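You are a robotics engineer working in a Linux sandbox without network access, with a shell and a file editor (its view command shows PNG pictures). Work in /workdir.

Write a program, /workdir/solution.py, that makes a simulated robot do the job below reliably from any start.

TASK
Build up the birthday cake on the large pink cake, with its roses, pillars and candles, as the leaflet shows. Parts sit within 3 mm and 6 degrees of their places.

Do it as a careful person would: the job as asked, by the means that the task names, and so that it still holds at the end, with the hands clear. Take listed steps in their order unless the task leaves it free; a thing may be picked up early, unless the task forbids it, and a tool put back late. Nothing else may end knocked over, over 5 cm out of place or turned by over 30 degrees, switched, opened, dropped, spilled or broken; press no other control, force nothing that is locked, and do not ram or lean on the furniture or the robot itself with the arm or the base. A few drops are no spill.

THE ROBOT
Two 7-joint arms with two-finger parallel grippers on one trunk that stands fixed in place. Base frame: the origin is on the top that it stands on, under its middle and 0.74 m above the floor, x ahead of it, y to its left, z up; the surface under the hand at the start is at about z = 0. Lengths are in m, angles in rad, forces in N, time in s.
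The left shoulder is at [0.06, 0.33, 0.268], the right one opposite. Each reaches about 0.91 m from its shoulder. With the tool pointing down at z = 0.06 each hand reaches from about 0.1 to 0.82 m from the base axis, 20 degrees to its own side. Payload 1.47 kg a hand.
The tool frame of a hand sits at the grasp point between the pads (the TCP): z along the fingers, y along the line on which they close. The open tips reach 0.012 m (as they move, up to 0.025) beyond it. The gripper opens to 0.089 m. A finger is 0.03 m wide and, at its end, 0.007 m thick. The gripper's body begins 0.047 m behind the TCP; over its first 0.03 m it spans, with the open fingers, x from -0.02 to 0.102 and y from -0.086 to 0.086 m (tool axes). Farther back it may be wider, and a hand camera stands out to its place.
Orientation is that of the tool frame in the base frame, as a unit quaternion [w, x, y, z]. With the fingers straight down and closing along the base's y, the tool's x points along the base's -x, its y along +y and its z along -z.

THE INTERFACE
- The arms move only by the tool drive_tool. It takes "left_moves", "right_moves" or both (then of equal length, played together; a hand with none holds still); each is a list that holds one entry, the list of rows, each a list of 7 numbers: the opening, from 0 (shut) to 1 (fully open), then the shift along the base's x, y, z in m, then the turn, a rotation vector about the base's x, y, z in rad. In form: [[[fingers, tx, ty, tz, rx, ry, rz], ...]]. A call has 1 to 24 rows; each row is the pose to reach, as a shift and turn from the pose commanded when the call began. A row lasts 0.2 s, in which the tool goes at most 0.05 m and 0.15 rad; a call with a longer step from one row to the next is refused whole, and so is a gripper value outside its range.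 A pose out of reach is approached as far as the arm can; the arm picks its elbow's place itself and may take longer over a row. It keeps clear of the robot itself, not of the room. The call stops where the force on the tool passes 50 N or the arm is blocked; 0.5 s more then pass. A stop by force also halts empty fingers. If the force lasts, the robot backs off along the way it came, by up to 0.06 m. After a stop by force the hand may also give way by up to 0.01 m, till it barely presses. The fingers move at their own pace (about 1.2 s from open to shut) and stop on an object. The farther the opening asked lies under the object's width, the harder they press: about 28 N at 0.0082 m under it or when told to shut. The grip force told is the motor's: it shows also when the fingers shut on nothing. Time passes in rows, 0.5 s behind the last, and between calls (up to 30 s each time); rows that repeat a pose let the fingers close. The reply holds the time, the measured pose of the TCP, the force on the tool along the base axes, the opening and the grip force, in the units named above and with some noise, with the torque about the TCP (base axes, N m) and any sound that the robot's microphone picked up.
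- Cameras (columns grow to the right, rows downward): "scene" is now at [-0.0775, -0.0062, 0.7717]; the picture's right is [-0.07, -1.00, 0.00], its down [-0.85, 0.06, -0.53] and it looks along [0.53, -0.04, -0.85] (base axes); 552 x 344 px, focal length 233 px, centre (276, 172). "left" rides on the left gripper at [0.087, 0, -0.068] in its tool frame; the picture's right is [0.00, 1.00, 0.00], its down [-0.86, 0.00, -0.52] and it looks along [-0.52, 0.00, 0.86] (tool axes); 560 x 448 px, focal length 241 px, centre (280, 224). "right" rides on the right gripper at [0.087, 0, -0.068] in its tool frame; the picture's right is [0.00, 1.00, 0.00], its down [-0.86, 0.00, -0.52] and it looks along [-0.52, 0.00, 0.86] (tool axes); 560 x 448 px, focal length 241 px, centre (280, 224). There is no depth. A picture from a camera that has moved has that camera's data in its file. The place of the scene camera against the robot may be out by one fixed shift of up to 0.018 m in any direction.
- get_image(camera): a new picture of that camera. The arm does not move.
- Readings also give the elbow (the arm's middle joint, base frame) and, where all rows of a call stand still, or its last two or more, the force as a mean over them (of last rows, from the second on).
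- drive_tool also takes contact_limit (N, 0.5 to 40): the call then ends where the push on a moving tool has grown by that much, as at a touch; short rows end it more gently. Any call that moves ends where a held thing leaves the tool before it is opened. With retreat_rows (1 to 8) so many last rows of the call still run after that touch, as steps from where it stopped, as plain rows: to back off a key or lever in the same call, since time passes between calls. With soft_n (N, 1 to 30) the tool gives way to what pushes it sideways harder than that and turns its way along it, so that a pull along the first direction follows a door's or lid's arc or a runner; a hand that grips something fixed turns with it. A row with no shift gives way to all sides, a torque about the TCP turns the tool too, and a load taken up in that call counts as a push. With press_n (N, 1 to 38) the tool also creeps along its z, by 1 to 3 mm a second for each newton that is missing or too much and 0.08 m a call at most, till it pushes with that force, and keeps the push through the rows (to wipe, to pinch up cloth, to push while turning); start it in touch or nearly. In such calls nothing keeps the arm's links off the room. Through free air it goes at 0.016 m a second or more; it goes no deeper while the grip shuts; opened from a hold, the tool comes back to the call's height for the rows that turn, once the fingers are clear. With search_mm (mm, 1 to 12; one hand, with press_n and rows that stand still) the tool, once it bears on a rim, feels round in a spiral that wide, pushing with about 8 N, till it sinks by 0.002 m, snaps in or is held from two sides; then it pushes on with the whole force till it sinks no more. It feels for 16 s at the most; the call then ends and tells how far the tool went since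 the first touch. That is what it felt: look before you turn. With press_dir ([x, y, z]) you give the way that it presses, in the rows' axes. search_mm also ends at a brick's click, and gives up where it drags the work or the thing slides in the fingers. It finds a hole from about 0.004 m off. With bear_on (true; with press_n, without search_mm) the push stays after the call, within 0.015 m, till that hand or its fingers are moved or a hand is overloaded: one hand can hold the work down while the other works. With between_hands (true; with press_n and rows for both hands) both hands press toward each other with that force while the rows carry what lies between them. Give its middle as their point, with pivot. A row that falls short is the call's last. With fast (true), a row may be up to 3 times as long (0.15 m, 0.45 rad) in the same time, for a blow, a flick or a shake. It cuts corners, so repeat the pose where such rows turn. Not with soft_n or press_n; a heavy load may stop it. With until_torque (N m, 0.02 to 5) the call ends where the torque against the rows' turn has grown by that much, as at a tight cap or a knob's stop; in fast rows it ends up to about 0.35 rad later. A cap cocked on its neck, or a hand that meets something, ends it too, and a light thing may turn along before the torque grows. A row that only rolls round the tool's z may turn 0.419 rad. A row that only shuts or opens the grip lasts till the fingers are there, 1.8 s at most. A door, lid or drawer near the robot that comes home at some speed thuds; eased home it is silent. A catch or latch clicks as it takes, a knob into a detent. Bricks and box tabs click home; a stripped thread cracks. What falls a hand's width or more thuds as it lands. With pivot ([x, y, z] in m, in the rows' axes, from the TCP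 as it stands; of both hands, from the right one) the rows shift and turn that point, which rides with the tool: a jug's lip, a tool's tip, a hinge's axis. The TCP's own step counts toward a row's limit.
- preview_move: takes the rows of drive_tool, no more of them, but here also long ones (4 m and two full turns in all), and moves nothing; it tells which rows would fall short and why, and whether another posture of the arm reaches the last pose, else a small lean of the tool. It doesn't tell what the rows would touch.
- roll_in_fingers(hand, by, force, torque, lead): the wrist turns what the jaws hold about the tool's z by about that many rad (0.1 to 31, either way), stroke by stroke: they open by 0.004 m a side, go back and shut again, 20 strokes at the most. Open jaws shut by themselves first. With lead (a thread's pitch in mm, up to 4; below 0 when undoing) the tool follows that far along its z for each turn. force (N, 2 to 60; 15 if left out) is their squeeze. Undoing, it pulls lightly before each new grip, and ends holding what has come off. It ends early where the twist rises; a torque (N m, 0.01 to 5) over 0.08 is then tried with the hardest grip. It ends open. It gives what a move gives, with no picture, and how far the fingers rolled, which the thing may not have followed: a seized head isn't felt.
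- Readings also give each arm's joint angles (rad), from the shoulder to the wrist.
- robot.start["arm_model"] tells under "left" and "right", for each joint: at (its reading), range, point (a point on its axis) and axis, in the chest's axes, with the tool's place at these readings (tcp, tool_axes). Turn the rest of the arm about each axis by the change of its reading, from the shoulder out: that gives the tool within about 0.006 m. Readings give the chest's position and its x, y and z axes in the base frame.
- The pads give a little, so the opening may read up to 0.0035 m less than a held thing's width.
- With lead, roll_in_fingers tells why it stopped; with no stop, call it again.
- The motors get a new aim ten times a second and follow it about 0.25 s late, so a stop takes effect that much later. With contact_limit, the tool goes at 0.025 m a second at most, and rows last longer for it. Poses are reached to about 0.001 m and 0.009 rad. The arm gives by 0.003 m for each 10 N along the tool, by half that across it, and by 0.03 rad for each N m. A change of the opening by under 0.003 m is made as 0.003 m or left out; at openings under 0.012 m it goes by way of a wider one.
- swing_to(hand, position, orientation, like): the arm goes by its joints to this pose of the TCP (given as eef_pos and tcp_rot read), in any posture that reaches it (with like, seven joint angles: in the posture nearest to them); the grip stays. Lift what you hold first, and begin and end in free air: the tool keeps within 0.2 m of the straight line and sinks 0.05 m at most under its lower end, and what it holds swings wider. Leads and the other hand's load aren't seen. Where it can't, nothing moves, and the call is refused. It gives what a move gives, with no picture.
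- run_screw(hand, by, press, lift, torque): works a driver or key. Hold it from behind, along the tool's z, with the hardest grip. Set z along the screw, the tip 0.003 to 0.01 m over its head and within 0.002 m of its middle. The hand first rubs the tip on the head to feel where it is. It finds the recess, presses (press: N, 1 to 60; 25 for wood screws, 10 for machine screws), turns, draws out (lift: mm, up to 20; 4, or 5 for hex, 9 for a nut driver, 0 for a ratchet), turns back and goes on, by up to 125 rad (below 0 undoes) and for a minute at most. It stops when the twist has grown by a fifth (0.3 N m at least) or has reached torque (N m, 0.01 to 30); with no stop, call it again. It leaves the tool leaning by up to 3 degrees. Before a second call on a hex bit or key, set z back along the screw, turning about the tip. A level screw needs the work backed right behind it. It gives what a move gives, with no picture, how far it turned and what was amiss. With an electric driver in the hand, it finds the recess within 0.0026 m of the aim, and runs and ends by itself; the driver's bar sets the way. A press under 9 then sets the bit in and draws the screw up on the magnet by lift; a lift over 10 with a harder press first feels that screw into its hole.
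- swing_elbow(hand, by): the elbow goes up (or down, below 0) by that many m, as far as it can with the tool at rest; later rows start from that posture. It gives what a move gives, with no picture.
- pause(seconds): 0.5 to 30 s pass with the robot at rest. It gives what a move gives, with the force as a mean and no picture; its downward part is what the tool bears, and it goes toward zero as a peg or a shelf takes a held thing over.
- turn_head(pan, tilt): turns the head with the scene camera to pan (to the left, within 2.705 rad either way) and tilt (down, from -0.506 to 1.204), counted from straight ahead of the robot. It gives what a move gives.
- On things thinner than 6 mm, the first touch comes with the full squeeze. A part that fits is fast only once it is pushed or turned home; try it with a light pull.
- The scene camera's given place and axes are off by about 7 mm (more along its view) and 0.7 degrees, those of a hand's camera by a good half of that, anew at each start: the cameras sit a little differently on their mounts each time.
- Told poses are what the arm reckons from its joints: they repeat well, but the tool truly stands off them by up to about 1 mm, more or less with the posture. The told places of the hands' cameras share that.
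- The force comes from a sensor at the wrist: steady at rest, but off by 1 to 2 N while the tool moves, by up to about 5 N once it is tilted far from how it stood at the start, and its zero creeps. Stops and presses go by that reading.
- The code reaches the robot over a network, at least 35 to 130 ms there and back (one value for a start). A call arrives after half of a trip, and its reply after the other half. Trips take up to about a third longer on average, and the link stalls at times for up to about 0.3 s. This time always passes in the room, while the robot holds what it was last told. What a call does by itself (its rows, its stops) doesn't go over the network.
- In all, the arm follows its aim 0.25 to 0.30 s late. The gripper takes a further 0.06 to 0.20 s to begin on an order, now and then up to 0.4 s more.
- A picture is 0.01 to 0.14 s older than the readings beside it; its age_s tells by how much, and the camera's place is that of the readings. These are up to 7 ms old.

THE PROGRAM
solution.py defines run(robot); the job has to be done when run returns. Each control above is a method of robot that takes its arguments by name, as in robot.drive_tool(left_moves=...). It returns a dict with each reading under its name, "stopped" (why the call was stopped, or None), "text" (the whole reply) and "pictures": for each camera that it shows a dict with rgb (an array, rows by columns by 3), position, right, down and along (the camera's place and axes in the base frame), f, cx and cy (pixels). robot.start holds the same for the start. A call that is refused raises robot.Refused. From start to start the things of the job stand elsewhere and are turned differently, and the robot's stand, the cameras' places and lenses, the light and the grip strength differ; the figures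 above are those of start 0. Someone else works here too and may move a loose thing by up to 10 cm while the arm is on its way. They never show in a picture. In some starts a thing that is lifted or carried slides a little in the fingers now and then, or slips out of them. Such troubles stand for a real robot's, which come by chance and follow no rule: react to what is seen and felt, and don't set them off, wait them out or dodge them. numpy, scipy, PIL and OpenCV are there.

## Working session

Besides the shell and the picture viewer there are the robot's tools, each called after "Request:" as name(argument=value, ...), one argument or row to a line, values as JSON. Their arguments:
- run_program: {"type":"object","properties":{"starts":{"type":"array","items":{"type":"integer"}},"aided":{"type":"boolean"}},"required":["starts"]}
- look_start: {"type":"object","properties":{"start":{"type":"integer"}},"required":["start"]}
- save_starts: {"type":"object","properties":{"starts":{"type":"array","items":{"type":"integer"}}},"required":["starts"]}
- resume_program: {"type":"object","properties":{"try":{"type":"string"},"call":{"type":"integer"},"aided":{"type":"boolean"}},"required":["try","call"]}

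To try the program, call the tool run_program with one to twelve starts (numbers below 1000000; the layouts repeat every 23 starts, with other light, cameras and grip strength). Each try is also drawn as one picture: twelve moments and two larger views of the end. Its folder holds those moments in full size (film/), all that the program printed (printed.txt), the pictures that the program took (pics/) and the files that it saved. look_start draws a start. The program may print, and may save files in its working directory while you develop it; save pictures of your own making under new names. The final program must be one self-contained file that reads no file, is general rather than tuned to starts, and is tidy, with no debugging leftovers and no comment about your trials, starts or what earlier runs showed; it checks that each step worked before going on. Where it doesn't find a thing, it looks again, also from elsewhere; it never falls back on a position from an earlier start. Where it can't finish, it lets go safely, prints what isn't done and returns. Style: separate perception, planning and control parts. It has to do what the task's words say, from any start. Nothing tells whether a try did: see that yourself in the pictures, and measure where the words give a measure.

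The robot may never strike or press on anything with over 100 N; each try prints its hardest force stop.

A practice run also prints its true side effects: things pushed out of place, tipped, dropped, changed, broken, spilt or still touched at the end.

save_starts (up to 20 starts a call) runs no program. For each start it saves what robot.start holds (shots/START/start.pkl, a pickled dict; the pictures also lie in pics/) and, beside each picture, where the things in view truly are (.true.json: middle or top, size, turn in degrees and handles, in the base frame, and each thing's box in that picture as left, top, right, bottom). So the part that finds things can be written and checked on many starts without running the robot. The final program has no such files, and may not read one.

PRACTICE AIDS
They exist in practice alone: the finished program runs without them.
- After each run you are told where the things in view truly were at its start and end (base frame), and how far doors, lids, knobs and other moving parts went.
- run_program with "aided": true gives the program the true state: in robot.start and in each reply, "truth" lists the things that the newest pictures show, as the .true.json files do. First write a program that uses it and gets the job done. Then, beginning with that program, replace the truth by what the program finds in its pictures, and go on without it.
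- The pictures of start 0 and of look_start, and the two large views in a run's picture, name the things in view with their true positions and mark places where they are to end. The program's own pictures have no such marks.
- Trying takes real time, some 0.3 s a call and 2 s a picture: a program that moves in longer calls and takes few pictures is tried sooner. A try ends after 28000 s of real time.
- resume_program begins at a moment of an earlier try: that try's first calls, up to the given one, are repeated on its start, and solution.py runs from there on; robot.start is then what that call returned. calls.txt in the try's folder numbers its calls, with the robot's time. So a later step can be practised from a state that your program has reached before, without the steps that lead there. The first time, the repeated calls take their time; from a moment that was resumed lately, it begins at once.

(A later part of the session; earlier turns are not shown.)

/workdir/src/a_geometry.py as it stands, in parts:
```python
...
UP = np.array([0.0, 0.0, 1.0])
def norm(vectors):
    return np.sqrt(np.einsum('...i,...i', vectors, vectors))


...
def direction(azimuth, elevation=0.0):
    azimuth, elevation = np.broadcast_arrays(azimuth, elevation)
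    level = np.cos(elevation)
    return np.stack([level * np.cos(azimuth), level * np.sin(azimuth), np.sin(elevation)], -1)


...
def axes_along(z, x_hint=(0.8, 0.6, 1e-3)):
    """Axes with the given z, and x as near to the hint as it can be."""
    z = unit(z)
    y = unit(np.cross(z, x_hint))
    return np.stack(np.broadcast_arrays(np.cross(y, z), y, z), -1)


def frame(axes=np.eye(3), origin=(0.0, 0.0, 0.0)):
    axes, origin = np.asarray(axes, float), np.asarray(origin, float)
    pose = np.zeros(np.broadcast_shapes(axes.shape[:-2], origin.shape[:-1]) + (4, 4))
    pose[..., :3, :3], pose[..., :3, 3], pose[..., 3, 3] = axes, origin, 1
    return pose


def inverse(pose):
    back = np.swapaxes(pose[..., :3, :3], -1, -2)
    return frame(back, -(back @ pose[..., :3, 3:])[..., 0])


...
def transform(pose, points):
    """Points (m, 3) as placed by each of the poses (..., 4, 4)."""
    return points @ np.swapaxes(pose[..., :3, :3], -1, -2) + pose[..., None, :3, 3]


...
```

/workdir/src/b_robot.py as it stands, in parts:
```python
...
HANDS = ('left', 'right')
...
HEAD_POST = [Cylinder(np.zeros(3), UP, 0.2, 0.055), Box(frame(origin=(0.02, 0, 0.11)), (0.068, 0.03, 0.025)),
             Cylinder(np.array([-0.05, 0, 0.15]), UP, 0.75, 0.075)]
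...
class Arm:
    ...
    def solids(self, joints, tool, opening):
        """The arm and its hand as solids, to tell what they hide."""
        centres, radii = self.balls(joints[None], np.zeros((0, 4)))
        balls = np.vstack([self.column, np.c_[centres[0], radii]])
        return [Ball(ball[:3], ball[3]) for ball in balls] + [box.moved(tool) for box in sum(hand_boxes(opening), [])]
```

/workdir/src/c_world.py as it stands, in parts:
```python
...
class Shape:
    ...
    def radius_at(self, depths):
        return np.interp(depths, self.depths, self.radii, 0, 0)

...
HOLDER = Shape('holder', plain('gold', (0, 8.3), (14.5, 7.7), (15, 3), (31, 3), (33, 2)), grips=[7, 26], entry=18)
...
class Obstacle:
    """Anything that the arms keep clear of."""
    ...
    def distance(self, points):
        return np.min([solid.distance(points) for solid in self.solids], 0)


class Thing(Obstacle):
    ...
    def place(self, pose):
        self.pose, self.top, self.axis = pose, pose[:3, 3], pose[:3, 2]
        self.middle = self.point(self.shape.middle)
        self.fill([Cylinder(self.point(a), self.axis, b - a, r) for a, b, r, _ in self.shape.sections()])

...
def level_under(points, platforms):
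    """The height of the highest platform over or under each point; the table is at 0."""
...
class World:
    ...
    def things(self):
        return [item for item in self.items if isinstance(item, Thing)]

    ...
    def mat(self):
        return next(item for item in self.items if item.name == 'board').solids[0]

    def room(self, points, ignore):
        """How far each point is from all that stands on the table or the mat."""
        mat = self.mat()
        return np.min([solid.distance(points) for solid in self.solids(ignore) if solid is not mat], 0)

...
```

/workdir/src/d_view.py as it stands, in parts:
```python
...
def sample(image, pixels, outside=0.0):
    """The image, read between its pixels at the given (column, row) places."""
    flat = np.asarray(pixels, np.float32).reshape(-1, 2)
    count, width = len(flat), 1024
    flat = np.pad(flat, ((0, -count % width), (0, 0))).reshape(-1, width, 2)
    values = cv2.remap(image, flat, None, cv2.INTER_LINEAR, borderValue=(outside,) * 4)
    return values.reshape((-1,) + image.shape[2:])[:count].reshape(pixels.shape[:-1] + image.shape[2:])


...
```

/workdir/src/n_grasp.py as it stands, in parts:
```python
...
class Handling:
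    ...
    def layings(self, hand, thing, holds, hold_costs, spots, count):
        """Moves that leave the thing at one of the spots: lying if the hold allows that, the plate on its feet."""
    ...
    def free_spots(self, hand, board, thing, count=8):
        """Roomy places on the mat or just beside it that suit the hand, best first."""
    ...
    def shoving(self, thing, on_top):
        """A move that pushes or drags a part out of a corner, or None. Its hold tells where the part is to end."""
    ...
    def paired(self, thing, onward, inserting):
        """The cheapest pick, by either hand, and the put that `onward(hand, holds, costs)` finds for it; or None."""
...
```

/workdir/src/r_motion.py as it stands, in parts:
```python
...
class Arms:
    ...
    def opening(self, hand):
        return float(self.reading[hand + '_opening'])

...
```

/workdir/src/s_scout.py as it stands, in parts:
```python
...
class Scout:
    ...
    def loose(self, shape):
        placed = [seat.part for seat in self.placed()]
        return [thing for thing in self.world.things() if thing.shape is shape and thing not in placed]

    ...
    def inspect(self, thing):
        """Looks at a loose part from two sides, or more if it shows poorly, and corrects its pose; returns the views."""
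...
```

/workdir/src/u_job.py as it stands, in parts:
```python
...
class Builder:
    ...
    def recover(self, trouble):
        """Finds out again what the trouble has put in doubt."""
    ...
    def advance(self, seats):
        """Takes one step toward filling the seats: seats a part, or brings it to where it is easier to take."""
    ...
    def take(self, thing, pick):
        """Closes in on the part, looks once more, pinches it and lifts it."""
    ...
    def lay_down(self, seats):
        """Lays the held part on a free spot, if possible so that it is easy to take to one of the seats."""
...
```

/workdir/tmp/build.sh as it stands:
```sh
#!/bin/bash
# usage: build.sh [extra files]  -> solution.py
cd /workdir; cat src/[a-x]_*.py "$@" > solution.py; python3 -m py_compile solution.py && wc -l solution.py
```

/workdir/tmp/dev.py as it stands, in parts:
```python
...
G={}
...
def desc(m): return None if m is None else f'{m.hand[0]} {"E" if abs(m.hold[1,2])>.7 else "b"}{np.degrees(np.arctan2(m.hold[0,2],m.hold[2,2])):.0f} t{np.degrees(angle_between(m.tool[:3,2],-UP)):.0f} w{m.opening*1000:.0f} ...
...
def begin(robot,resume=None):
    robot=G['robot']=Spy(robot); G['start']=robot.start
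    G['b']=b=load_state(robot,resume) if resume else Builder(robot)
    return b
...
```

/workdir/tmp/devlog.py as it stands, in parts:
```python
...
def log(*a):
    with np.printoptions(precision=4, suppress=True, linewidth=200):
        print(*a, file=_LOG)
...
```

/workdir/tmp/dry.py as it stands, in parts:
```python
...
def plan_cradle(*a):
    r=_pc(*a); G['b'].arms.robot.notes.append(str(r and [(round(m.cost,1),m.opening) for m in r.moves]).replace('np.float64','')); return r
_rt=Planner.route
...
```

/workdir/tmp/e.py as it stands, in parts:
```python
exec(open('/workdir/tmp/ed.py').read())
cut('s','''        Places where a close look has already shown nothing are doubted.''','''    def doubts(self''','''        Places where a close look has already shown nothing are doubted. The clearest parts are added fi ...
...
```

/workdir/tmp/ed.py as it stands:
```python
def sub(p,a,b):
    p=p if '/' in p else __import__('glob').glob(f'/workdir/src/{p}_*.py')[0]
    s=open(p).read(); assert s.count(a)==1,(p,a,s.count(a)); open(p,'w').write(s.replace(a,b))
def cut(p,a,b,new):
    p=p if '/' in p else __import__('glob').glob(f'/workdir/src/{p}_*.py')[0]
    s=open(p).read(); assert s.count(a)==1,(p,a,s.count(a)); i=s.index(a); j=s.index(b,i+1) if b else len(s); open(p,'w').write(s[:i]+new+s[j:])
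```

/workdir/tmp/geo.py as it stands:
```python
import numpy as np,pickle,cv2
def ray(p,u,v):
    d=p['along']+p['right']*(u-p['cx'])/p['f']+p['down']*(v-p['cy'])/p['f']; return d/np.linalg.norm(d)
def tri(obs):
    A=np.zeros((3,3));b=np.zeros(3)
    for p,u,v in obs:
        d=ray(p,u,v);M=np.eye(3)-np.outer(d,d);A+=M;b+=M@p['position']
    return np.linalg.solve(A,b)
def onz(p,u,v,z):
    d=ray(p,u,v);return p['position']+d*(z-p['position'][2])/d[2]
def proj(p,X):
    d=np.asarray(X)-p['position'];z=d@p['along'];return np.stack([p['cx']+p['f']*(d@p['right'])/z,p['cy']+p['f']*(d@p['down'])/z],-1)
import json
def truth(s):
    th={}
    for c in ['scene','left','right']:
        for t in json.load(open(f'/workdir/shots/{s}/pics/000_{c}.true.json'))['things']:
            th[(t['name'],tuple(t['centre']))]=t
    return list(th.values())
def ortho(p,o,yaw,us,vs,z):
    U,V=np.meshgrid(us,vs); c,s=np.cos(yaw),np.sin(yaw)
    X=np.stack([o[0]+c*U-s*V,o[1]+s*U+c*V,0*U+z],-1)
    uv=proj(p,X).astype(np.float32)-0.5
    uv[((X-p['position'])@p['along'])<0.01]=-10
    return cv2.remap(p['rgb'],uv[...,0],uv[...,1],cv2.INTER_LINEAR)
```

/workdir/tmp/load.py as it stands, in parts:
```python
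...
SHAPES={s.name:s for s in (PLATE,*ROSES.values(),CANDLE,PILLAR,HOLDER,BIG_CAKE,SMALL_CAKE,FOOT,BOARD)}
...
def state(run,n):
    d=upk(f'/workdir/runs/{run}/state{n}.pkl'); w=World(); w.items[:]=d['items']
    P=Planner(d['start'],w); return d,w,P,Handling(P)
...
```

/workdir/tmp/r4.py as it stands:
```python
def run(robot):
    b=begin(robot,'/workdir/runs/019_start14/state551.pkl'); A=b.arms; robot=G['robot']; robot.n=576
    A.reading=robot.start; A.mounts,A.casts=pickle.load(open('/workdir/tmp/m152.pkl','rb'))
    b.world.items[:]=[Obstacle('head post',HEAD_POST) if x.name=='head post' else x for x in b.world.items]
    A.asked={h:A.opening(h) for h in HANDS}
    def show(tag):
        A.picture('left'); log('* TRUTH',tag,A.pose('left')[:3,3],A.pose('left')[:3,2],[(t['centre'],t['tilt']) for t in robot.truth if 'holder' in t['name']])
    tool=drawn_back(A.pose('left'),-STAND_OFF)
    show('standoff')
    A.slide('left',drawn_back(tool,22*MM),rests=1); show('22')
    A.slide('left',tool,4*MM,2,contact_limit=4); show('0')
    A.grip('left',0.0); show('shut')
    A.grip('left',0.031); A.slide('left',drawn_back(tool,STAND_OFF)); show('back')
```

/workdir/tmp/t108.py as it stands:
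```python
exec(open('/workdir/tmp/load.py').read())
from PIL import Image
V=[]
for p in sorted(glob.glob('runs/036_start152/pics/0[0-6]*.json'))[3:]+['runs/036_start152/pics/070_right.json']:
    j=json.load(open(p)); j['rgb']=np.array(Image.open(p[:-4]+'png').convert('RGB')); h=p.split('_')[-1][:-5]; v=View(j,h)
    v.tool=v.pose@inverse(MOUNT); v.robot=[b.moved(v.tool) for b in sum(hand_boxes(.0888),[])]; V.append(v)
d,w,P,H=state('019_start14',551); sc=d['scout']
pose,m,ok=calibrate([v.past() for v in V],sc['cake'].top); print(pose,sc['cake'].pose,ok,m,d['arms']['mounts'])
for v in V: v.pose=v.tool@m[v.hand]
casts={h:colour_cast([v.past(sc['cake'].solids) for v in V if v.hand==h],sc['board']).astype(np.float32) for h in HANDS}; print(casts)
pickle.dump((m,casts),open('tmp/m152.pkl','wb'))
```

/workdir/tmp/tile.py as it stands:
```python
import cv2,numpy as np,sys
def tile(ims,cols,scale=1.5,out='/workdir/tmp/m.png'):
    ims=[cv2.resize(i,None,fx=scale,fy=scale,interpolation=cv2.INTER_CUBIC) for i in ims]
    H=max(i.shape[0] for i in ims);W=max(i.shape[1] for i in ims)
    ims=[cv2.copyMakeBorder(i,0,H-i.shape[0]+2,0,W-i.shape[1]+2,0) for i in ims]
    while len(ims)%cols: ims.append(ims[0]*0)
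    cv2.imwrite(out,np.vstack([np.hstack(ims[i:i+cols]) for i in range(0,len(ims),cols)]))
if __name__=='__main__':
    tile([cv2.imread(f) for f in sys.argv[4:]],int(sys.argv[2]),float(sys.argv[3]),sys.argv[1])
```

Request:
resume_program(
  try="036_start152",
  call=576,
  aided=true,
)

```text
start 152: the program crashed; ended at 884 s after 0 calls; force stops 0; side effects: none; picture: runs/037_start152/film.png
truly, at the start (base frame, m): large pink cake middle [0.455, -0.001, 0.049], turned 49.0 degrees; spiked cake pillar middle [0.531, -0.358, 0.011], turned -155.0 degrees; spiked cake pillar middle [0.708, -0.265, 0.021], turned -161.0 degrees; spiked cake pillar middle [0.678, -0.075, 0.021], turned 83.0 degrees; spiked cake pillar middle [0.747, -0.346, 0.019], turned 29.0 degrees; red sugar rose middle [0.844, -0.208, 0.029], turned -79.0 degrees; yellow sugar rose middle [0.633, -0.045, 0.029], turned -34.0 degrees; red sugar rose middle [0.652, -0.414, 0.029], turned 13.0 degrees; yellow sugar rose middle [0.784, -0.245, 0.025], turned -33.0 degrees; red sugar rose middle [0.616, -0.302, 0.029], turned -62.0 degrees; yellow sugar rose middle [0.396, -0.173, 0.029], turned 168.0 degrees; separator plate middle [0.595, -0.167, 0.03], turned 135.0 degrees; small white cake middle [0.213, 0.13, 0.066], turned 135.0 degrees; gold candle holder middle [0.431, 0.214, 0.017], turned 179.0 degrees; blue twist candle middle [0.39, 0.201, 0.039], turned 135.0 degrees; blue twist candle middle [0.354, 0.236, 0.039], turned 135.0 degrees
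truly, at the end (base frame, m): large pink cake middle [0.455, -0.001, 0.049], turned 50.0 degrees; red sugar rose middle [0.382, 0.013, 0.086], turned 17.0 degrees; yellow sugar rose middle [0.406, -0.058, 0.086], turned 117.0 degrees; yellow sugar rose middle [0.431, 0.07, 0.086], turned -84.0 degrees; small white cake middle [0.455, -0.001, 0.17], turned 132.0 degrees; gold candle holder middle [0.161, 0.041, 0.017], turned 59.0 degrees; blue twist candle middle [0.354, 0.236, 0.039], turned 135.0 degrees; gold candle holder middle [0.298, 0.25, 0.027], turned -44.0 degrees; blue twist candle middle [0.319, 0.271, 0.039], turned 135.0 degrees; gold candle holder middle [0.175, 0.233, 0.027], turned -46.0 degrees; blue twist candle middle [0.283, 0.307, 0.039], turned 135.0 degrees; slate grey cake board middle [0.46, -0.033, 0.023], turned 135.0 degrees
Traceback (most recent call last):
  File "solution.py", line 3026, in run
    A.reading=robot.start; A.mounts,A.casts=pickle.load(open('/workdir/tmp/m152.pkl','rb'))
                                                        ~~~~^^^^^^^^^^^^^^^^^^^^^^^^^^^^^^
FileNotFoundError: [Errno 2] No such file or directory: '/workdir/tmp/m152.pkl'
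```

```bash
cd /workdir; cat src/e_scene.py; grep -n "sample(" src/*.py; ls runs/036_start152/pics/0[0-6]*.json | head -30 | tr '\n' ' '
```

```text
# ======================================================================================
# Perception: the table's layout
# ======================================================================================

def find_mat(view):
    """The pose of the grey rectangle that has wood all round it, and how well it fits (0 to 1)."""
    picture = np.dstack([likeness(colour, view.tints) for colour in ('grey', 'wood')])
    step = 5 * MM
    across = np.arange(-0.85, 0.85, step)
    inner = np.round(2 * MAT_HALF[1::-1] / step).astype(int)
    best = (0.0, None)
    for yaw in np.radians(np.arange(0, 180, 1.5)):
        cells = transform(frame(about(2, yaw), (0.45, 0, MAT_TOP)), grid(across, across, [0]))
        pixels = view.project(cells.reshape(len(across), -1, 3))
        colours = sample(picture, pixels)
        inside = cv2.boxFilter(colours, -1, tuple(inner), normalize=False) / inner.prod()
        around = cv2.boxFilter(colours, -1, tuple(inner + 16), normalize=False) / inner.prod() - inside
        score = (inside - around) @ [1, -1] * ramp(around[..., 1], 0.05, 0.15)
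        score *= np.hypot(across, across[:, None]) < 0.4
        if score.max() > best[0]:
            best = (score.max(), frame(about(2, yaw), cells[score.argmax()]))
    return best[1], best[0]


def find_board(views, mat):
    """The board's pose from the holes in its racks, given roughly where the mat lies; and the fit."""
    turns = np.radians(np.arange(-5, 5.1, 0.2))
    rough = upright(mat[:3, 3] + UP * (BOARD.length - MAT_TOP), azimuth_of(mat[:3, 0]))
    return match_holes(views, BOARD, rough, 0.06, np.r_[turns, turns + np.pi])


def colour_cast(views, board):
    """How far a camera's tints are off, judged by the grey mat in its views."""
    points = transform(board, grid(np.linspace(-0.4, 0.4, 40), np.linspace(-0.13, 0.13, 13), [BOARD.length - MAT_TOP]))
    tints = np.vstack([sample(view.tints, view.project(points[view.sees(points)])) for view in views])
    warmth = tints[:, 1] - tints[:, 2]
    return (np.median(tints[warmth < np.median(warmth)], 0) - [0, -0.06, 0.01]) * [0, 1, 1]


def find_leaflet(views, board, random):
    """The pose of the pale sheet that stands beside the board, and how well it fits (0 to 1)."""
    border = np.array([(0, a, b) for a, b in grid(*[np.linspace(-1, 1, 7)] * 2) if max(abs(a), abs(b)) == 1])
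    face = SHEET_HALF * grid([0], *[np.linspace(-0.75, 0.75, 4)] * 2)

    def sheet(values, lean):
        return frame(about(2, values[..., 2]) @ about(1, -lean), values * [1, 1, 0]) @ frame(origin=SHEET_HALF * UP)

    def score(values, lean, band):
        sheets = sheet(values, lean)
        points = transform(sheets, np.vstack([face, border * (SHEET_HALF - band), border * (SHEET_HALF + band)]))
        total, count = 0, 1.5
        for view in views:
            in_front = np.sum(unit(view.eye - sheets[:, :3, 3]) * sheets[:, :3, 0], -1) > 0.25
            seen = (view.sees(points) * in_front[:, None])[:, :-len(border)]
            inside, inner, outer = np.split(sample(view.tints, view.project(points)), [len(face), -len(border)], 1)
            edge = likeness('white', inner) * contrast(inner, outer) * (1 - likeness('white', outer))
            total, count = total + seen * np.hstack([likeness('white', inside) - 0.2, 2 * edge - 0.2]), count + seen
        return (total / count).mean(1)

    tries = grid(np.arange(0, 1, 0.05), np.arange(-0.9, 0.9, 0.05), np.radians(np.arange(0, 360, 15)))
    local = transform(inverse(board), tries * [1, 1, 0])
    tries = tries[(np.abs(local[:, :2]) > MAT_HALF[:2] - 0.03).any(1) & (norm(local) < 0.8)]
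    found = []
    for lean in SHEET_LEANS:
        for values in tries[np.argsort(-score(tries, lean, 0.04))[:5]]:
            for band in (0.025, 0.01, 0.004):
                values, fit = search(functools.partial(score, lean=lean, band=band), values,
                                     band * np.array([1, 1, 5]), random, 5, 40)
            found.append((sheet(values, lean), fit))
    return max(found, key=lambda entry: entry[1])


src/d_view.py:10:def sample(image, pixels, outside=0.0):
src/d_view.py:123:        total, count = total + seen * sample(image, view.project(points)), count + seen
src/e_scene.py:15:        colours = sample(picture, pixels)
src/e_scene.py:35:    tints = np.vstack([sample(view.tints, view.project(points[view.sees(points)])) for view in views])
src/e_scene.py:55:            inside, inner, outer = np.split(sample(view.tints, view.project(points)), [len(face), -len(border)], 1)
src/f_cakes.py:24:    green = sample(view.rgb[..., 1].astype(np.float32), view.project(cells))
src/f_cakes.py:55:        inner, outer = sample(green, view.project(rings))
src/g_parts.py:65:        inner, outer, body = np.split(sample(view.tints, view.project(places)), [self.EDGE_POINTS, 2 * self.EDGE_POINTS], 1)
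src/h_marks.py:22:            inner, outer = (sample(view.tints, view.project(transform(motions, ring)))[..., 0] for ring in rings)
src/h_marks.py:131:            detail = sample(norm(fine - coarse), pixels) * ((depths < 1) & view.past().sees(points)) + 1e-9
src/h_marks.py:133:            self.marks.append((transform(inverse(cake.pose), points[chosen]), sample(view.tints, pixels[chosen])))
src/h_marks.py:144:                unlike = contrast((sample(view.tints, pixels) - tints) * [0.2, 1, 1], 0, 0.5)
runs/036_start152/pics/000_left.json runs/036_start152/pics/000_right.json runs/036_start152/pics/000_scene.json runs/036_start152/pics/004_right.json runs/036_start152/pics/007_left.json runs/036_start152/pics/011_right.json runs/036_start152/pics/015_left.json runs/036_start152/pics/018_right.json runs/036_start152/pics/023_right.json runs/036_start152/pics/027_right.json runs/036_start152/pics/030_left.json runs/036_start152/pics/035_right.json runs/036_start152/pics/040_left.json runs/036_start152/pics/045_left.json runs/036_start152/pics/049_left.json runs/036_start152/pics/053_left.json runs/036_start152/pics/058_right.json runs/036_start152/pics/061_right.json runs/036_start152/pics/065_right.json 
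```

```bash
cd /workdir; python3 - <<'E'
exec(open('/workdir/tmp/ed.py').read())
sub('d',"((0, -count % width), (0, 0))","((0, width - count % width), (0, 0))")
E
python3 tmp/t108.py | tail -n 2; ls tmp/m152.pkl && bash tmp/build.sh tmp/devlog.py tmp/dev.py tmp/r4.py
```

```text
       [ 0.    ,  0.    ,  0.    ,  1.    ]])}
{'left': array([ 0.    , -0.0144,  0.0244], dtype=float32), 'right': array([0.    , 0.0112, 0.0023], dtype=float32)}
tmp/m152.pkl
3036 solution.py
```

Request:
resume_program(
  try="036_start152",
  call=576,
  aided=true,
)

```text
start 152: the program ran to its end; ended at 897 s after 14 calls; force stops 0; side effects: none; picture: runs/038_start152/film.png
truly, at the start (base frame, m): large pink cake middle [0.455, -0.001, 0.049], turned 49.0 degrees; spiked cake pillar middle [0.531, -0.358, 0.011], turned -155.0 degrees; spiked cake pillar middle [0.708, -0.265, 0.021], turned -161.0 degrees; spiked cake pillar middle [0.678, -0.075, 0.021], turned 83.0 degrees; spiked cake pillar middle [0.747, -0.346, 0.019], turned 29.0 degrees; red sugar rose middle [0.844, -0.208, 0.029], turned -79.0 degrees; yellow sugar rose middle [0.633, -0.045, 0.029], turned -34.0 degrees; red sugar rose middle [0.652, -0.414, 0.029], turned 13.0 degrees; yellow sugar rose middle [0.784, -0.245, 0.025], turned -33.0 degrees; red sugar rose middle [0.616, -0.302, 0.029], turned -62.0 degrees; yellow sugar rose middle [0.396, -0.173, 0.029], turned 168.0 degrees; separator plate middle [0.595, -0.167, 0.03], turned 135.0 degrees; small white cake middle [0.213, 0.13, 0.066], turned 135.0 degrees; gold candle holder middle [0.431, 0.214, 0.017], turned 179.0 degrees; blue twist candle middle [0.39, 0.201, 0.039], turned 135.0 degrees; blue twist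 candle middle [0.354, 0.236, 0.039], turned 135.0 degrees
truly, at the end (base frame, m): large pink cake middle [0.455, -0.001, 0.049], turned 50.0 degrees; red sugar rose middle [0.382, 0.013, 0.086], turned 17.0 degrees; yellow sugar rose middle [0.406, -0.058, 0.086], turned 117.0 degrees; yellow sugar rose middle [0.431, 0.07, 0.086], turned -84.0 degrees; small white cake middle [0.455, -0.001, 0.17], turned 132.0 degrees; gold candle holder middle [0.161, 0.041, 0.017], turned 59.0 degrees; blue twist candle middle [0.354, 0.236, 0.039], turned 135.0 degrees; gold candle holder middle [0.298, 0.25, 0.027], turned -44.0 degrees; blue twist candle middle [0.319, 0.271, 0.039], turned 135.0 degrees; gold candle holder middle [0.175, 0.233, 0.027], turned -46.0 degrees; blue twist candle middle [0.283, 0.307, 0.039], turned 135.0 degrees; slate grey cake board middle [0.46, -0.033, 0.023], turned 135.0 degrees
```

```bash
cd /workdir; cut -c1-330 runs/038_start152/log.txt
```

```text
   #577 get_image rt=1 cpu=0.0 t=None camera=left {'taken': ''}
* TRUTH standoff [0.1617 0.0408 0.102 ] [ 0.0016 -0.0024 -1.    ] [([0.161, 0.041, 0.017], 0), ([0.298, 0.25, 0.027], 0), ([0.175, 0.233, 0.027], 0)]
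   #578 drive_tool rt=2 cpu=0.0 t=885.8  left n=3 d=[  0.1  -0.1 -33. ] p=[0.1621, 0.0408, 0.0693] F=[0.1, -0.3, 0.8] w=0.0311 q=[1.19, -0.24, 0.05, 2.82, 0.02, 0.56, 0.81]
   #579 pause rt=4 cpu=0.0 t=886.9 seconds=0.5
   #580 get_image rt=5 cpu=0.0 t=None camera=left {'taken': ''}
* TRUTH 22 [0.1621 0.0407 0.0695] [ 0.0035 -0.0028 -1.    ] [([0.161, 0.041, 0.017], 0), ([0.298, 0.25, 0.027], 0), ([0.175, 0.233, 0.027], 0)]
   #581 drive_tool rt=7 cpu=0.0 t=889.3 contact_limit=4 left n=8 d=[ -0.3  -0.  -22.5] p=[0.1616, 0.0407, 0.0467] F=[0.16, -0.22, 0.24] w=0.0311 q=[1.18, -0.15, 0.06, 2.83, 0.02, 0.46, 0.82]
   #582 pause rt=9 cpu=0.0 t=890.4 seconds=0.5
   #583 get_image rt=10 cpu=0.0 t=None camera=left {'taken': ''}
* TRUTH 0 [0.1616 0.0406 0.0468] [ 0.0016 -0.0024 -1.    ] [([0.161, 0.041, 0.017], 0), ([0.298, 0.25, 0.027], 0), ([0.175, 0.233, 0.027], 0)]
   #584 drive_tool rt=12 cpu=0.0 t=892.1  left n=1 d=[0. 0. 0.] p=[0.1616, 0.0406, 0.0468] F=[0.03, -0.13, 0.37] w=0.0167 q=[1.18, -0.15, 0.06, 2.83, 0.02, 0.46, 0.82]
   #585 pause rt=14 cpu=0.0 t=893.2 seconds=0.5
   #586 get_image rt=15 cpu=0.0 t=None camera=left {'taken': ''}
* TRUTH shut [0.1616 0.0406 0.0468] [ 0.0016 -0.0024 -1.    ] [([0.161, 0.041, 0.017], 0), ([0.298, 0.25, 0.027], 0), ([0.175, 0.233, 0.027], 0)]
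   #587 drive_tool rt=16 cpu=0.0 t=894.6  left n=1 d=[0. 0. 0.] p=[0.1616, 0.0407, 0.0467] F=[0.07, -0.13, 0.32] w=0.0308 q=[1.18, -0.15, 0.06, 2.83, 0.02, 0.46, 0.82]
   #588 drive_tool rt=18 cpu=0.0 t=895.9  left n=3 d=[ 0.1  0.1 55.3] p=[0.1615, 0.041, 0.1025] F=[0.6, -0.3, 0.5] w=0.0308 q=[1.18, -0.35, 0.06, 2.79, 0.03, 0.7, 0.8]
   #589 pause rt=19 cpu=0.0 t=897.0 seconds=0.5
   #590 get_image rt=20 cpu=0.0 t=None camera=left {'taken': ''}
* TRUTH back [0.1615 0.041  0.1021] [-0.0039  0.0008 -1.    ] [([0.161, 0.041, 0.017], 0), ([0.298, 0.25, 0.027], 0), ([0.175, 0.233, 0.027], 0)]
```

```bash
cd /workdir; cat > tmp/r4.py <<'E'
def run(robot):
    b=begin(robot,'/workdir/runs/019_start14/state551.pkl'); A=b.arms; robot=G['robot']; robot.n=576; H=b.handling; S=b.scout
    A.reading=robot.start; A.mounts,A.casts=pickle.load(open('/workdir/tmp/m152.pkl','rb')); A.rested=False
    b.world.items[:]=[Obstacle('head post',HEAD_POST) if x.name=='head post' else x for x in b.world.items]
    A.asked={h:A.opening(h) for h in HANDS}
    others=[t for t in S.loose(HOLDER) if t.top[1]>.1]; loose=S.loose
    S.loose=lambda shape:[t for t in loose(shape) if t not in others]
    free=H.free_spots; insert=b.insert; b.insert=lambda seat,put:b.lay_down([]); seats=S.seats[4][:1]
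    def fetch():
        trouble=None
        for k in range(10):
            try:
                if trouble: b.recover(trouble)
                trouble=None; b.advance(seats)
            except Setback as e: trouble=e
            if not trouble and not b.held and S.loose(HOLDER) and norm(S.loose(HOLDER)[0].middle[:2])>.2: return k+1
        return 'FAILED'
    for spot in SPOTS:
        try:
            t=S.loose(HOLDER)[0]; b.close_views[t]=S.inspect(t); H.shunned.clear(); b.detours.clear()
            H.free_spots=lambda *a:np.array([[*spot,0]])
            plan=H.paired(t,functools.partial(b.laying,t),False)
            if plan: log('* NOTE lay',spot,desc(plan[0]),desc(plan[1])); b.take(t,plan[0]); b.lay_down([]); b.detours.clear()
        except Setback as e: log('* NOTE prep failed',e); plan=None
        H.free_spots=free
        r=fetch(); log('* NOTE fetched',spot,bool(plan),r); print(spot,bool(plan),r)
        if r=='FAILED': break
SPOTS=[(.115,.02),(.11,-.015),(.095,.05),(.1,.0),(.085,-.05),(.12,.0)]
E
bash tmp/build.sh tmp/devlog.py tmp/dev.py tmp/r4.py
```

```text
3051 solution.py
```

Request:
resume_program(
  try="036_start152",
  call=576,
  aided=true,
)

```text
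start 152: the program crashed; ended at 928 s after 29 calls; force stops 0; side effects: none; picture: runs/039_start152/film.png
truly, at the start (base frame, m): large pink cake middle [0.455, -0.001, 0.049], turned 49.0 degrees; spiked cake pillar middle [0.531, -0.358, 0.011], turned -155.0 degrees; spiked cake pillar middle [0.708, -0.265, 0.021], turned -161.0 degrees; spiked cake pillar middle [0.678, -0.075, 0.021], turned 83.0 degrees; spiked cake pillar middle [0.747, -0.346, 0.019], turned 29.0 degrees; red sugar rose middle [0.844, -0.208, 0.029], turned -79.0 degrees; yellow sugar rose middle [0.633, -0.045, 0.029], turned -34.0 degrees; red sugar rose middle [0.652, -0.414, 0.029], turned 13.0 degrees; yellow sugar rose middle [0.784, -0.245, 0.025], turned -33.0 degrees; red sugar rose middle [0.616, -0.302, 0.029], turned -62.0 degrees; yellow sugar rose middle [0.396, -0.173, 0.029], turned 168.0 degrees; separator plate middle [0.595, -0.167, 0.03], turned 135.0 degrees; small white cake middle [0.213, 0.13, 0.066], turned 135.0 degrees; gold candle holder middle [0.431, 0.214, 0.017], turned 179.0 degrees; blue twist candle middle [0.39, 0.201, 0.039], turned 135.0 degrees; blue twist candle middle [0.354, 0.236, 0.039], turned 135.0 degrees
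truly, at the end (base frame, m): large pink cake middle [0.455, -0.001, 0.049], turned 50.0 degrees; spiked cake pillar middle [0.415, -0.004, 0.101], turned -3.0 degrees; spiked cake pillar middle [0.458, -0.041, 0.101], turned 121.0 degrees; red sugar rose middle [0.382, 0.013, 0.086], turned 17.0 degrees; yellow sugar rose middle [0.406, -0.058, 0.086], turned 117.0 degrees; yellow sugar rose middle [0.529, -0.014, 0.086], turned 51.0 degrees; red sugar rose middle [0.48, -0.072, 0.086], turned -27.0 degrees; yellow sugar rose middle [0.431, 0.07, 0.086], turned -84.0 degrees; small white cake middle [0.455, -0.001, 0.17], turned 132.0 degrees; gold candle holder middle [0.116, 0.011, 0.007], turned 134.0 degrees; gold candle holder middle [0.298, 0.25, 0.027], turned -44.0 degrees; blue twist candle middle [0.319, 0.271, 0.039], turned 135.0 degrees; gold candle holder middle [0.175, 0.233, 0.027], turned -46.0 degrees; blue twist candle middle [0.283, 0.307, 0.039], turned 135.0 degrees; slate grey cake board middle [0.46, -0.033, 0.023], turned 135.0 degrees; cake leaflet middle [0.413, -0.509, 0.133], turned 124.0 degrees
Traceback (most recent call last):
  File "solution.py", line 3049, in run
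    r=fetch(); log('* NOTE fetched',spot,bool(plan),r); print(spot,bool(plan),r)
  File "solution.py", line 3037, in fetch
    trouble=None; b.advance(seats)
                  ~~~~~~~~~^^^^^^^
  File "solution.py", line 2954, in g
    if before: before(*a,**k)
               ~~~~~~^^^^^^^^
  File "solution.py", line 2978, in <lambda>
    hook(Builder,'advance',before=lambda b,seats:save_state(b,f'{seats[0].shape.name} {len(seats)}'))
                                                 ~~~~~~~~~~^^^^^^^^^^^^^^^^^^^^^^^^^^^^^^^^^^^^^^^^^
  File "solution.py", line 2970, in save_state
    dump(f'state{n}.pkl',dict(items=b.world.items,scout={k:v for k,v in vars(sc).items() if k not in('arms','planner','world','random','survey')},arms={k:v for k,v in vars(b.arms).items() if k not in ('robot','planner')},held=b.held,n=n,start={k:v for k,v in G['start'].items() if k in('arm_model','chest axes','chest position')}))
    ~~~~^^^^^^^^^^^^^^^^^^^^^^^^^^^^^^^^^^^^^^^^^^^^^^^^^^^^^^^^^^^^^^^^^^^^^^^^^^^^^^^^^^^^^^^^^^^^^^^^^^^^^^^^^^^^^^^^^^^^^^^^^^^^^^^^^^^^^^^^^^^^^^^^^^^^^^^^^^^^^^^^^^^^^^^^^^^^^^^^^^^^^^^^^^^^^^^^^^^^^^^^^^^^^^^^^^^^^^^^^^^^^^^^^^^^^^^^^^^^^^^^^^^^^^^^^^^^^^^^^^^^^^^^^^^^^^^^^^^^^^^^^^^^^^^^^^^^^^^^^^^^^^^^^^^^^^^^^^^^^^^^^^^
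  File "solution.py", line 2967, in dump
    with open(name,'wb') as f: Pk(f).dump(o)
                               ~~~~~~~~~~^^^
AttributeError: Can't get local object 'run.<locals>.<lambda>'
```

```bash
cd /workdir; grep -E "^\* (NOTE|plan|  ->|check|shoveplan)|^!!|STOPPED|REFUSED|err=\[[^]]*[0-9][0-9]\.|dq=(0\.[3-9]|[1-9])" runs/039_start152/log.txt | cut -c1-260
```

```text
*   -> at [0.161 0.039 0.016] err [-0.5 -1.6 -1. ] tilt 0/0 [579, 583]
* NOTE lay (0.115, 0.02) l b-40 t40 w31 c1.0 l b-40 t50 w25 c3.6
* check at [0.161 0.04  0.016] err [-0.3 -1.4 -1. ] tilt 0/0 592
```

```bash
cd /workdir; sed -i "s/'random','survey')/'random','survey','loose')/" tmp/dev.py; bash tmp/build.sh tmp/devlog.py tmp/dev.py tmp/r4.py
```

```text
3051 solution.py
```

Request:
resume_program(
  try="036_start152",
  call=576,
  aided=true,
)

```text
start 152: the program ran to its end; ended at 1431 s after 343 calls; force stops 0; side effects: none; picture: runs/040_start152/film.png
truly, at the start (base frame, m): large pink cake middle [0.455, -0.001, 0.049], turned 49.0 degrees; spiked cake pillar middle [0.531, -0.358, 0.011], turned -155.0 degrees; spiked cake pillar middle [0.708, -0.265, 0.021], turned -161.0 degrees; spiked cake pillar middle [0.678, -0.075, 0.021], turned 83.0 degrees; spiked cake pillar middle [0.747, -0.346, 0.019], turned 29.0 degrees; red sugar rose middle [0.844, -0.208, 0.029], turned -79.0 degrees; yellow sugar rose middle [0.633, -0.045, 0.029], turned -34.0 degrees; red sugar rose middle [0.652, -0.414, 0.029], turned 13.0 degrees; yellow sugar rose middle [0.784, -0.245, 0.025], turned -33.0 degrees; red sugar rose middle [0.616, -0.302, 0.029], turned -62.0 degrees; yellow sugar rose middle [0.396, -0.173, 0.029], turned 168.0 degrees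; separator plate middle [0.595, -0.167, 0.03], turned 135.0 degrees; small white cake middle [0.213, 0.13, 0.066], turned 135.0 degrees; gold candle holder middle [0.431, 0.214, 0.017], turned 179.0 degrees; blue twist candle middle [0.39, 0.201, 0.039], turned 135.0 degrees; blue twist candle middle [0.354, 0.236, 0.039], turned 135.0 degrees
truly, at the end (base frame, m): large pink cake middle [0.455, -0.001, 0.049], turned 50.0 degrees; red sugar rose middle [0.382, 0.013, 0.086], turned 17.0 degrees; yellow sugar rose middle [0.406, -0.058, 0.086], turned 117.0 degrees; yellow sugar rose middle [0.431, 0.07, 0.086], turned -84.0 degrees; small white cake middle [0.455, -0.001, 0.17], turned 132.0 degrees; gold candle holder middle [0.546, -0.411, 0.008], turned 173.0 degrees; gold candle holder middle [0.175, 0.233, 0.027], turned -46.0 degrees; cake leaflet middle [0.413, -0.509, 0.133], turned 124.0 degrees; slate grey cake board middle [0.46, -0.033, 0.023], turned 135.0 degrees
(0.115, 0.02) True 1
(0.11, -0.015) True 1
(0.095, 0.05) True 1
(0.1, 0.0) True 1
(0.085, -0.05) True 1
(0.12, 0.0) True 1
```

```bash
cd /workdir; grep -E "^\* (NOTE|plan|  ->|check|shoveplan)|^!!|STOPPED|REFUSED|err=\[[^]]*[0-9][0-9]\.|dq=(0\.[3-9]|[1-9])" runs/040_start152/log.txt | cut -c1-260
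```

```text
*   -> at [0.161 0.039 0.016] err [-0.4 -1.5 -1. ] tilt 0/0 [579, 583]
* NOTE lay (0.115, 0.02) l b-40 t40 w31 c1.0 l b-40 t50 w25 c3.6
* check at [0.161 0.04  0.016] err [-0.3 -1.4 -0.9] tilt 0/0 592
*   -> at [0.117 0.018 0.009] err [ 0.1 -0.3  1.3] tilt 90/90 [608, 611]
* plan holder r b-70 t20 w31 c2.7 > None
* check at [0.117 0.018 0.009] err [ 0.2 -0.3  0.8] tilt 90/90 618
* NOTE fetched (0.115, 0.02) True 1
*   -> at [ 0.543 -0.403  0.006] err [ 0.1  0.1 -1.1] tilt 74/73 [636, 639]
* NOTE lay (0.11, -0.015) r b-70 t7 w31 c3.0 r b-70 t20 w25 c5.7
* check at [ 0.543 -0.403  0.006] err [ 0.1  0.3 -1. ] tilt 74/73 643
*   -> at [ 0.11  -0.013  0.009] err [ 0.2 -0.   0.8] tilt 90/90 [660, 665]
* plan holder r b-60 t30 w31 c3.4 > None
* check at [ 0.11  -0.013  0.008] err [0.3 0.1 0. ] tilt 90/90 672
* NOTE fetched (0.11, -0.015) True 1
*   -> at [ 0.547 -0.4    0.006] err [-0.  -0.4 -0.7] tilt 74/73 [690, 693]
* NOTE lay (0.095, 0.05) r b-70 t8 w31 c3.0 r b-70 t20 w25 c6.1
* check at [ 0.547 -0.4    0.006] err [ 0.1 -0.3 -0.6] tilt 74/73 697
*   -> at [0.092 0.047 0.006] err [ 0.5 -0.7 -1.1] tilt 74/73 [717, 722]
* plan holder l b-40 t34 w31 c4.2 > None
* check at [0.093 0.047 0.006] err [ 0.7 -0.6 -1.1] tilt 74/73 728
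* NOTE fetched (0.095, 0.05) True 1
*   -> at [ 0.644 -0.078  0.016] err [ 0.9 -0.  -0.6] tilt 74/73 [746, 749]
* NOTE lay (0.1, 0.0) l b70 t7 w31 c2.8 l b70 t32 w25 c5.9
* check at [ 0.644 -0.078  0.016] err [ 1.   0.3 -0.6] tilt 74/73 753
*   -> at [0.09  0.005 0.008] err [-0.  -0.8 -0.8] tilt 90/92 [770, 775]
* plan holder r b-140 t50 w12 c8.6 > None
* check at [0.09  0.005 0.008] err [-0.2 -1.5 -1.1] tilt 90/92 783
* NOTE fetched (0.1, 0.0) True 1
*   -> at [ 0.547 -0.4    0.008] err [ 0.6 -0.2  0.3] tilt 90/90 [802, 807]
* NOTE lay (0.085, -0.05) r b-90 t0 w31 c1.2 r b-90 t26 w25 c4.7
* check at [ 0.547 -0.4    0.008] err [ 0.6 -0.3  0.3] tilt 90/90 811
#819 swing_to REFUSED it found no way there; nothing moved
#819 swing_to REFUSED it found no way there; nothing moved
#821 swing_to REFUSED it found no way there; nothing moved
*   -> at [ 0.078 -0.047  0.008] err [-0.1 -1.5  0.2] tilt 90/90 [834, 839]
* plan holder r b50 t40 w31 c3.8 > None
* check at [ 0.078 -0.047  0.008] err [-0.4 -1.  -0.2] tilt 90/90 843
#851 swing_to REFUSED it found no way there; nothing moved
* NOTE fetched (0.085, -0.05) True 1
*   -> at [ 0.559 -0.161  0.018] err [-0.1  0.6  0. ] tilt 90/90 [862, 865]
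* NOTE lay (0.12, 0.0) r b90 t0 w31 c1.4 r b90 t26 w25 c3.6
* check at [ 0.559 -0.161  0.018] err [-0.1  0.6  0.1] tilt 90/90 869
*   -> at [0.116 0.004 0.009] err [-0.5  0.9 -0.1] tilt 90/93 [890, 895]
* plan holder r b120 t30 w31 c3.5 > None
* check at [0.117 0.004 0.009] err [-0.4  0.9 -0.2] tilt 90/93 901
* NOTE fetched (0.12, 0.0) True 1
```

```bash
cd /workdir; diff -r tmp/src_bak7 src; cp -r src tmp/src_bak8; ls runs | tr '\n' ' '; for r in runs/028_* runs/019_*; do echo -n "$r: "; grep STATE $r/log.txt 2>/dev/null | grep -E "rose 6|pillar 4|holder 4" | awk '{printf "%s(%s) ",$3,$4}'; echo; done
```

```text
diff -r tmp/src_bak7/b_robot.py src/b_robot.py
10c10
< HEAD_POST = [Cylinder(np.zeros(3), UP, 0.2, 0.06), Box(frame(origin=(0.02, 0, 0.13)), (0.09, 0.035, 0.07)),
---
> HEAD_POST = [Cylinder(np.zeros(3), UP, 0.2, 0.055), Box(frame(origin=(0.02, 0, 0.11)), (0.068, 0.03, 0.025)),
diff -r tmp/src_bak7/d_view.py src/d_view.py
14c14
<     flat = np.pad(flat, ((0, -count % width), (0, 0))).reshape(-1, width, 2)
---
>     flat = np.pad(flat, ((0, width - count % width), (0, 0))).reshape(-1, width, 2)
diff -r tmp/src_bak7/n_grasp.py src/n_grasp.py
29,30c29,33
< def holds_of(shape):
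<     """Ways to pinch a shape: its poses in the tool frame, the widths between the pads, and their costs."""
---
> def holds_of(shape, offsets=(-9, 0, 9)):
>     """Ways to pinch a shape: its poses in the tool frame, the widths between the pads, and their costs.
> 
>     The offsets tell how many millimetres from the pads' middle line the shape may lie.
>     """
32c35
<                                        np.array([-9, 0, 9]) * MM, [min(4.5 * MM, shape.radius - 2 * MM), 8 * MM, 13 * MM]).T
---
>                                        np.array(offsets) * MM, [min(4.5 * MM, shape.radius - 2 * MM), 8 * MM, 13 * MM]).T
46a50,56
> def corner_holds(shape):
>     """The same for holds near a corner of the pads, which let the hand slant low and reach under things."""
>     holds, widths, costs = holds_of(shape, (-12, 12))
>     slanting = np.abs(np.abs(holds[:, 2, 2]) - 0.65) < 0.25
>     return holds[slanting], widths[slanting], costs[slanting] + 1.5
> 
> 
226c236
<         way, turn, lean, height, aside = grid(range(len(shifts)), np.arange(4) * np.pi / 2, [0, 0.35, -0.35],
---
>         way, turn, lean, height, aside = grid(range(len(shifts)), np.arange(4) * np.pi / 2, [0, 0.35, -0.35, 0.8, -0.8],
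231,232c241,243
<         tips[:, 2] = height + PAD_HALF_WIDTH * np.abs(np.sin(lean))
<         tools = upright(tips, azimuth_of(ahead) + turn) @ frame(about(1, lean)) @ frame(origin=-UP * finger_reach(0))
---
>         corner = np.c_[PAD_HALF_WIDTH * np.sign(lean) * (np.abs(lean) > 0.5), 0 * lean, 0 * lean - finger_reach(0)]
>         tips[:, 2] = height + (PAD_HALF_WIDTH - np.abs(corner[:, 0])) * np.abs(np.sin(lean))
>         tools = upright(tips, azimuth_of(ahead) + turn) @ frame(about(1, lean)) @ frame(origin=corner)
240c251
<         way, gap, flip, lean = grid(range(len(shifts)), [1, 0], [0, np.pi], [0, 0.3, -0.3]).T
---
>         way, gap, flip, lean = grid(range(len(shifts)), [1, 0], [0, np.pi], [0, 0.3, -0.3, 0.75, -0.75]).T
263c274
<             holds, widths, costs = map(np.concatenate, zip(holds_of(thing.shape), endwise_holds(thing.shape)))
---
>             holds, widths, costs = map(np.concatenate, zip(*(kind(thing.shape) for kind in (holds_of, corner_holds, endwise_holds))))
002_start1 003_start0 004_start0 005_start0 006_start0 007_start0 008_start0 009_start0 010_start0 010_start2 010_start7 011_start0 011_start1 011_start11 011_start13 011_start18 011_start19 011_start2 011_start3 011_start4 011_start6 011_start7 011_start9 012_start0 013_start0 013_start19 013_start3 013_start4 014_start0 014_start1 014_start19 014_start3 014_start4 014_start5 014_start6 014_start7 015_start3 016_start3 017_start3 018_start3 019_start13 019_start14 019_start18 019_start19 019_start2 019_start5 019_start8 019_start9 020_start10 020_start12 020_start15 020_start16 020_start17 020_start18 020_start19 020_start2 020_start4 020_start5 020_start8 020_start9 021_start18 022_start23 022_start24 022_start25 022_start26 022_start29 022_start30 022_start32 022_start34 022_start35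 022_start36 022_start39 022_start41 023_start23 024_start23 025_start23 026_start23 027_start100 027_start20 027_start21 027_start22 027_start46 027_start55 027_start60 027_start70 027_start74 027_start79 027_start88 027_start95 028_start22 028_start48 028_start50 028_start52 028_start53 028_start57 028_start58 028_start59 028_start61 028_start62 028_start63 028_start64 029_start63 030_start10 030_start13 030_start17 030_start18 030_start19 030_start2 031_start63 032_start63 033_start63 034_start101 034_start102 034_start104 034_start105 034_start107 034_start110 034_start111 034_start116 034_start118 034_start121 034_start27 034_start40 035_start101 035_start104 035_start105 035_start121 035_start27 036_start132 036_start138 036_start140 036_start142 036_start143 036_start144 036_start145 036_start146 036_start149 036_start150 036_start152 036_start154 037_start152 038_start152 039_start152 040_start152 runs/028_start22: 59(red) 82(red) 308(pillar) 544(holder) 
runs/028_start48: 57(red) 286(pillar) 577(holder) 
runs/028_start50: 56(red) 86(red) 370(pillar) 628(holder) 
runs/028_start52: 57(red) 279(pillar) 543(holder) 567(holder) 
runs/028_start53: 56(red) 272(pillar) 499(holder) 529(holder) 
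runs/028_start57: 57(red) 277(pillar) 520(holder) 
runs/028_start58: 58(red) 278(pillar) 302(pillar) 675(holder) 
runs/028_start59: 60(red) 278(pillar) 302(pillar) 535(holder) 
runs/028_start61: 59(red) 274(pillar) 502(holder) 
runs/028_start62: 57(red) 282(pillar) 537(holder) 
runs/028_start63: 58(red) 316(pillar) 
runs/028_start64: 61(red) 88(red) 303(pillar) 327(pillar) 614(holder) 643(holder) 
runs/019_start13: 56(red) 293(pillar) 316(pillar) 567(holder) 
runs/019_start14: 56(red) 277(pillar) 551(holder) 
runs/019_start18: 57(red) 81(red) 395(pillar) 419(pillar) 745(holder) 765(holder) 786(holder) 807(holder) 828(holder) 853(holder) 
runs/019_start19: 57(red) 310(pillar) 
runs/019_start2: 
runs/019_start5: 
runs/019_start8: 
runs/019_start9: 
```

```bash
cd /workdir; cat > tmp/t109.py <<'E'
exec(open('/workdir/tmp/load.py').read())
import re
rnd=np.random.default_rng(int(sys.argv[1])); T0=time.time(); tally=collections.Counter()
S=[(p.split('/')[1],int(m[1]),m[2]) for p in glob.glob('runs/028_*/log.txt') for m in re.finditer(r'STATE (\d+) (red rose|pillar|holder|candle) [46]',open(p).read())]
SL={'holder':(-.28,.0072),'red rose':(-.33,.0095),'pillar':(0,.0113),'candle':(0,.0045)}
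while time.time()-T0<int(sys.argv[2]):
    run,n,name=S[rnd.integers(len(S))]; d,w,P,H=state(run,n); shape=SHAPES[name]; sc=d['scout']
    w.items[:]=[Obstacle('head post',HEAD_POST) if x.name=='head post' else x for x in w.items]
    placed=[s.part for st in sc['seats'] for s in st if s.part]; L=[x for x in w.things() if x.shape is shape and x not in placed]
    if not L: continue
    t=L[rnd.integers(len(L))]; home=t.middle
    for _ in range(50):
        p=(home+direction(rnd.uniform(0,6.3))*rnd.uniform(.02,.1))*[1,1,0]; yaw=rnd.uniform(0,6.3); ax=direction(yaw,SL[name][0])
        p[2]=level_under(p,[w.mat()])+SL[name][1]; t.place(frame(axes_along(ax,UP),p-ax*shape.middle))
        line=t.top+np.outer(np.linspace(.002,shape.length-.002,12),ax); r=shape.radius_at(np.linspace(.002,shape.length-.002,12))
        lv=level_under(line,[w.mat()])
        if (w.room(line,[t])-r).min()>0 and np.ptp(lv)==0 and (lv[0]>0 or (w.mat().distance(line)-r).min()>0): break
    else: continue
    def laying(hand,holds,costs): return next(iter(H.layings(hand,t,holds,costs,H.free_spots(hand,sc['board'],t),1)),None)
    r=H.paired(t,laying,False); k='g' if r else 'p' if H.shoving(t,False) else 'd' if H.shoving(t,True) else 'X'; tally[name,k]+=1
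    if k in 'Xd':
        near=sorted((float(x.distance(t.middle)) if x.name!='board' else min(s.distance(t.middle) for s in x.solids[1:]),x.name) for x in w.items if x is not t)[:2]
        print(k,run,n,name,np.round(p,3),round(yaw,2),'board',np.round(transform(inverse(sc['board']),p[None])[0,:2],3),[(round(a,3),b) for a,b in near],'reach',round(min(norm(a.shoulder-p) for a in P.arms.values()),2),flush=True)
print(sorted(tally.items()))
E
export OMP_NUM_THREADS=1 OPENBLAS_NUM_THREADS=1; python3 tmp/t109.py 1 420 > tmp/o1.txt 2>&1 & python3 tmp/t109.py 2 420 > tmp/o2.txt 2>&1; wait; cat tmp/o1.txt tmp/o2.txt | sed 's/np.float64//g'
```

```text
X 028_start59 717 candle [0.325 0.19  0.015] 2.37 board [0.25 0.09] [((0.011), 'board'), (0.039, 'candle')] reach 0.39
d 028_start62 57 red rose [ 0.628 -0.102  0.02 ] 0.21 board [-0.166  0.067] [(0.016, 'plate'), (0.022, 'red rose')] reach 0.66
d 028_start52 543 holder [0.59  0.475 0.017] 5.12 board [0.325 0.086] [((0.015), 'board'), (0.027, 'candle')] reach 0.6
X 028_start58 846 candle [0.299 0.236 0.015] 2.03 board [0.296 0.083] [((0.014), 'board'), (0.04, 'candle')] reach 0.36
d 028_start22 59 red rose [ 0.676 -0.302  0.02 ] 6.14 board [-0.342 -0.04 ] [(0.018, 'pillar'), (0.029, 'yellow rose')] reach 0.66
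d 028_start22 82 red rose [ 0.686 -0.147  0.02 ] 5.68 board [-0.239  0.077] [((0.015), 'board'), (0.036, 'plate')] reach 0.7
X 028_start64 798 candle [0.353 0.269 0.015] 2.32 board [0.291 0.136] [((0.007), 'board'), (0.026, 'candle')] reach 0.39
X 028_start59 717 candle [0.266 0.259 0.015] 5.39 board [0.341 0.093] [((0.008), 'board'), (0.028, 'candle')] reach 0.33
[(('candle', 'X'), 4), (('candle', 'g'), 16), (('candle', 'p'), 1), (('holder', 'd'), 1), (('holder', 'g'), 24), (('holder', 'p'), 4), (('pillar', 'g'), 26), (('pillar', 'p'), 2), (('red rose', 'd'), 3), (('red rose', 'g'), 42), (('red rose', 'p'), 12)]
d 028_start48 737 candle [0.668 0.481 0.015] 1.33 board [0.339 0.139] [((0.009), 'board'), (0.031, 'candle')] reach 0.68
d 028_start57 715 candle [0.662 0.452 0.004] 1.52 board [0.306 0.163] [((0.033), 'board'), (0.044, 'candle')] reach 0.67
d 028_start48 136 red rose [ 0.527 -0.16   0.02 ] 4.06 board [-0.307  0.022] [((0.013), 'board'), (0.039, 'yellow rose')] reach 0.56
X 028_start64 643 holder [0.121 0.234 0.007] 3.84 board [ 0.431 -0.052] [(0.064, 'holder'), ((0.105), 'board')] reach 0.28
d 028_start48 737 candle [0.591 0.488 0.015] 0.19 board [0.343 0.062] [((0.02), 'board'), (0.055, 'candle')] reach 0.61
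[(('candle', 'd'), 3), (('candle', 'g'), 14), (('candle', 'p'), 2), (('holder', 'X'), 1), (('holder', 'g'), 33), (('holder', 'p'), 6), (('pillar', 'g'), 36), (('red rose', 'd'), 1), (('red rose', 'g'), 50), (('red rose', 'p'), 12)]
```

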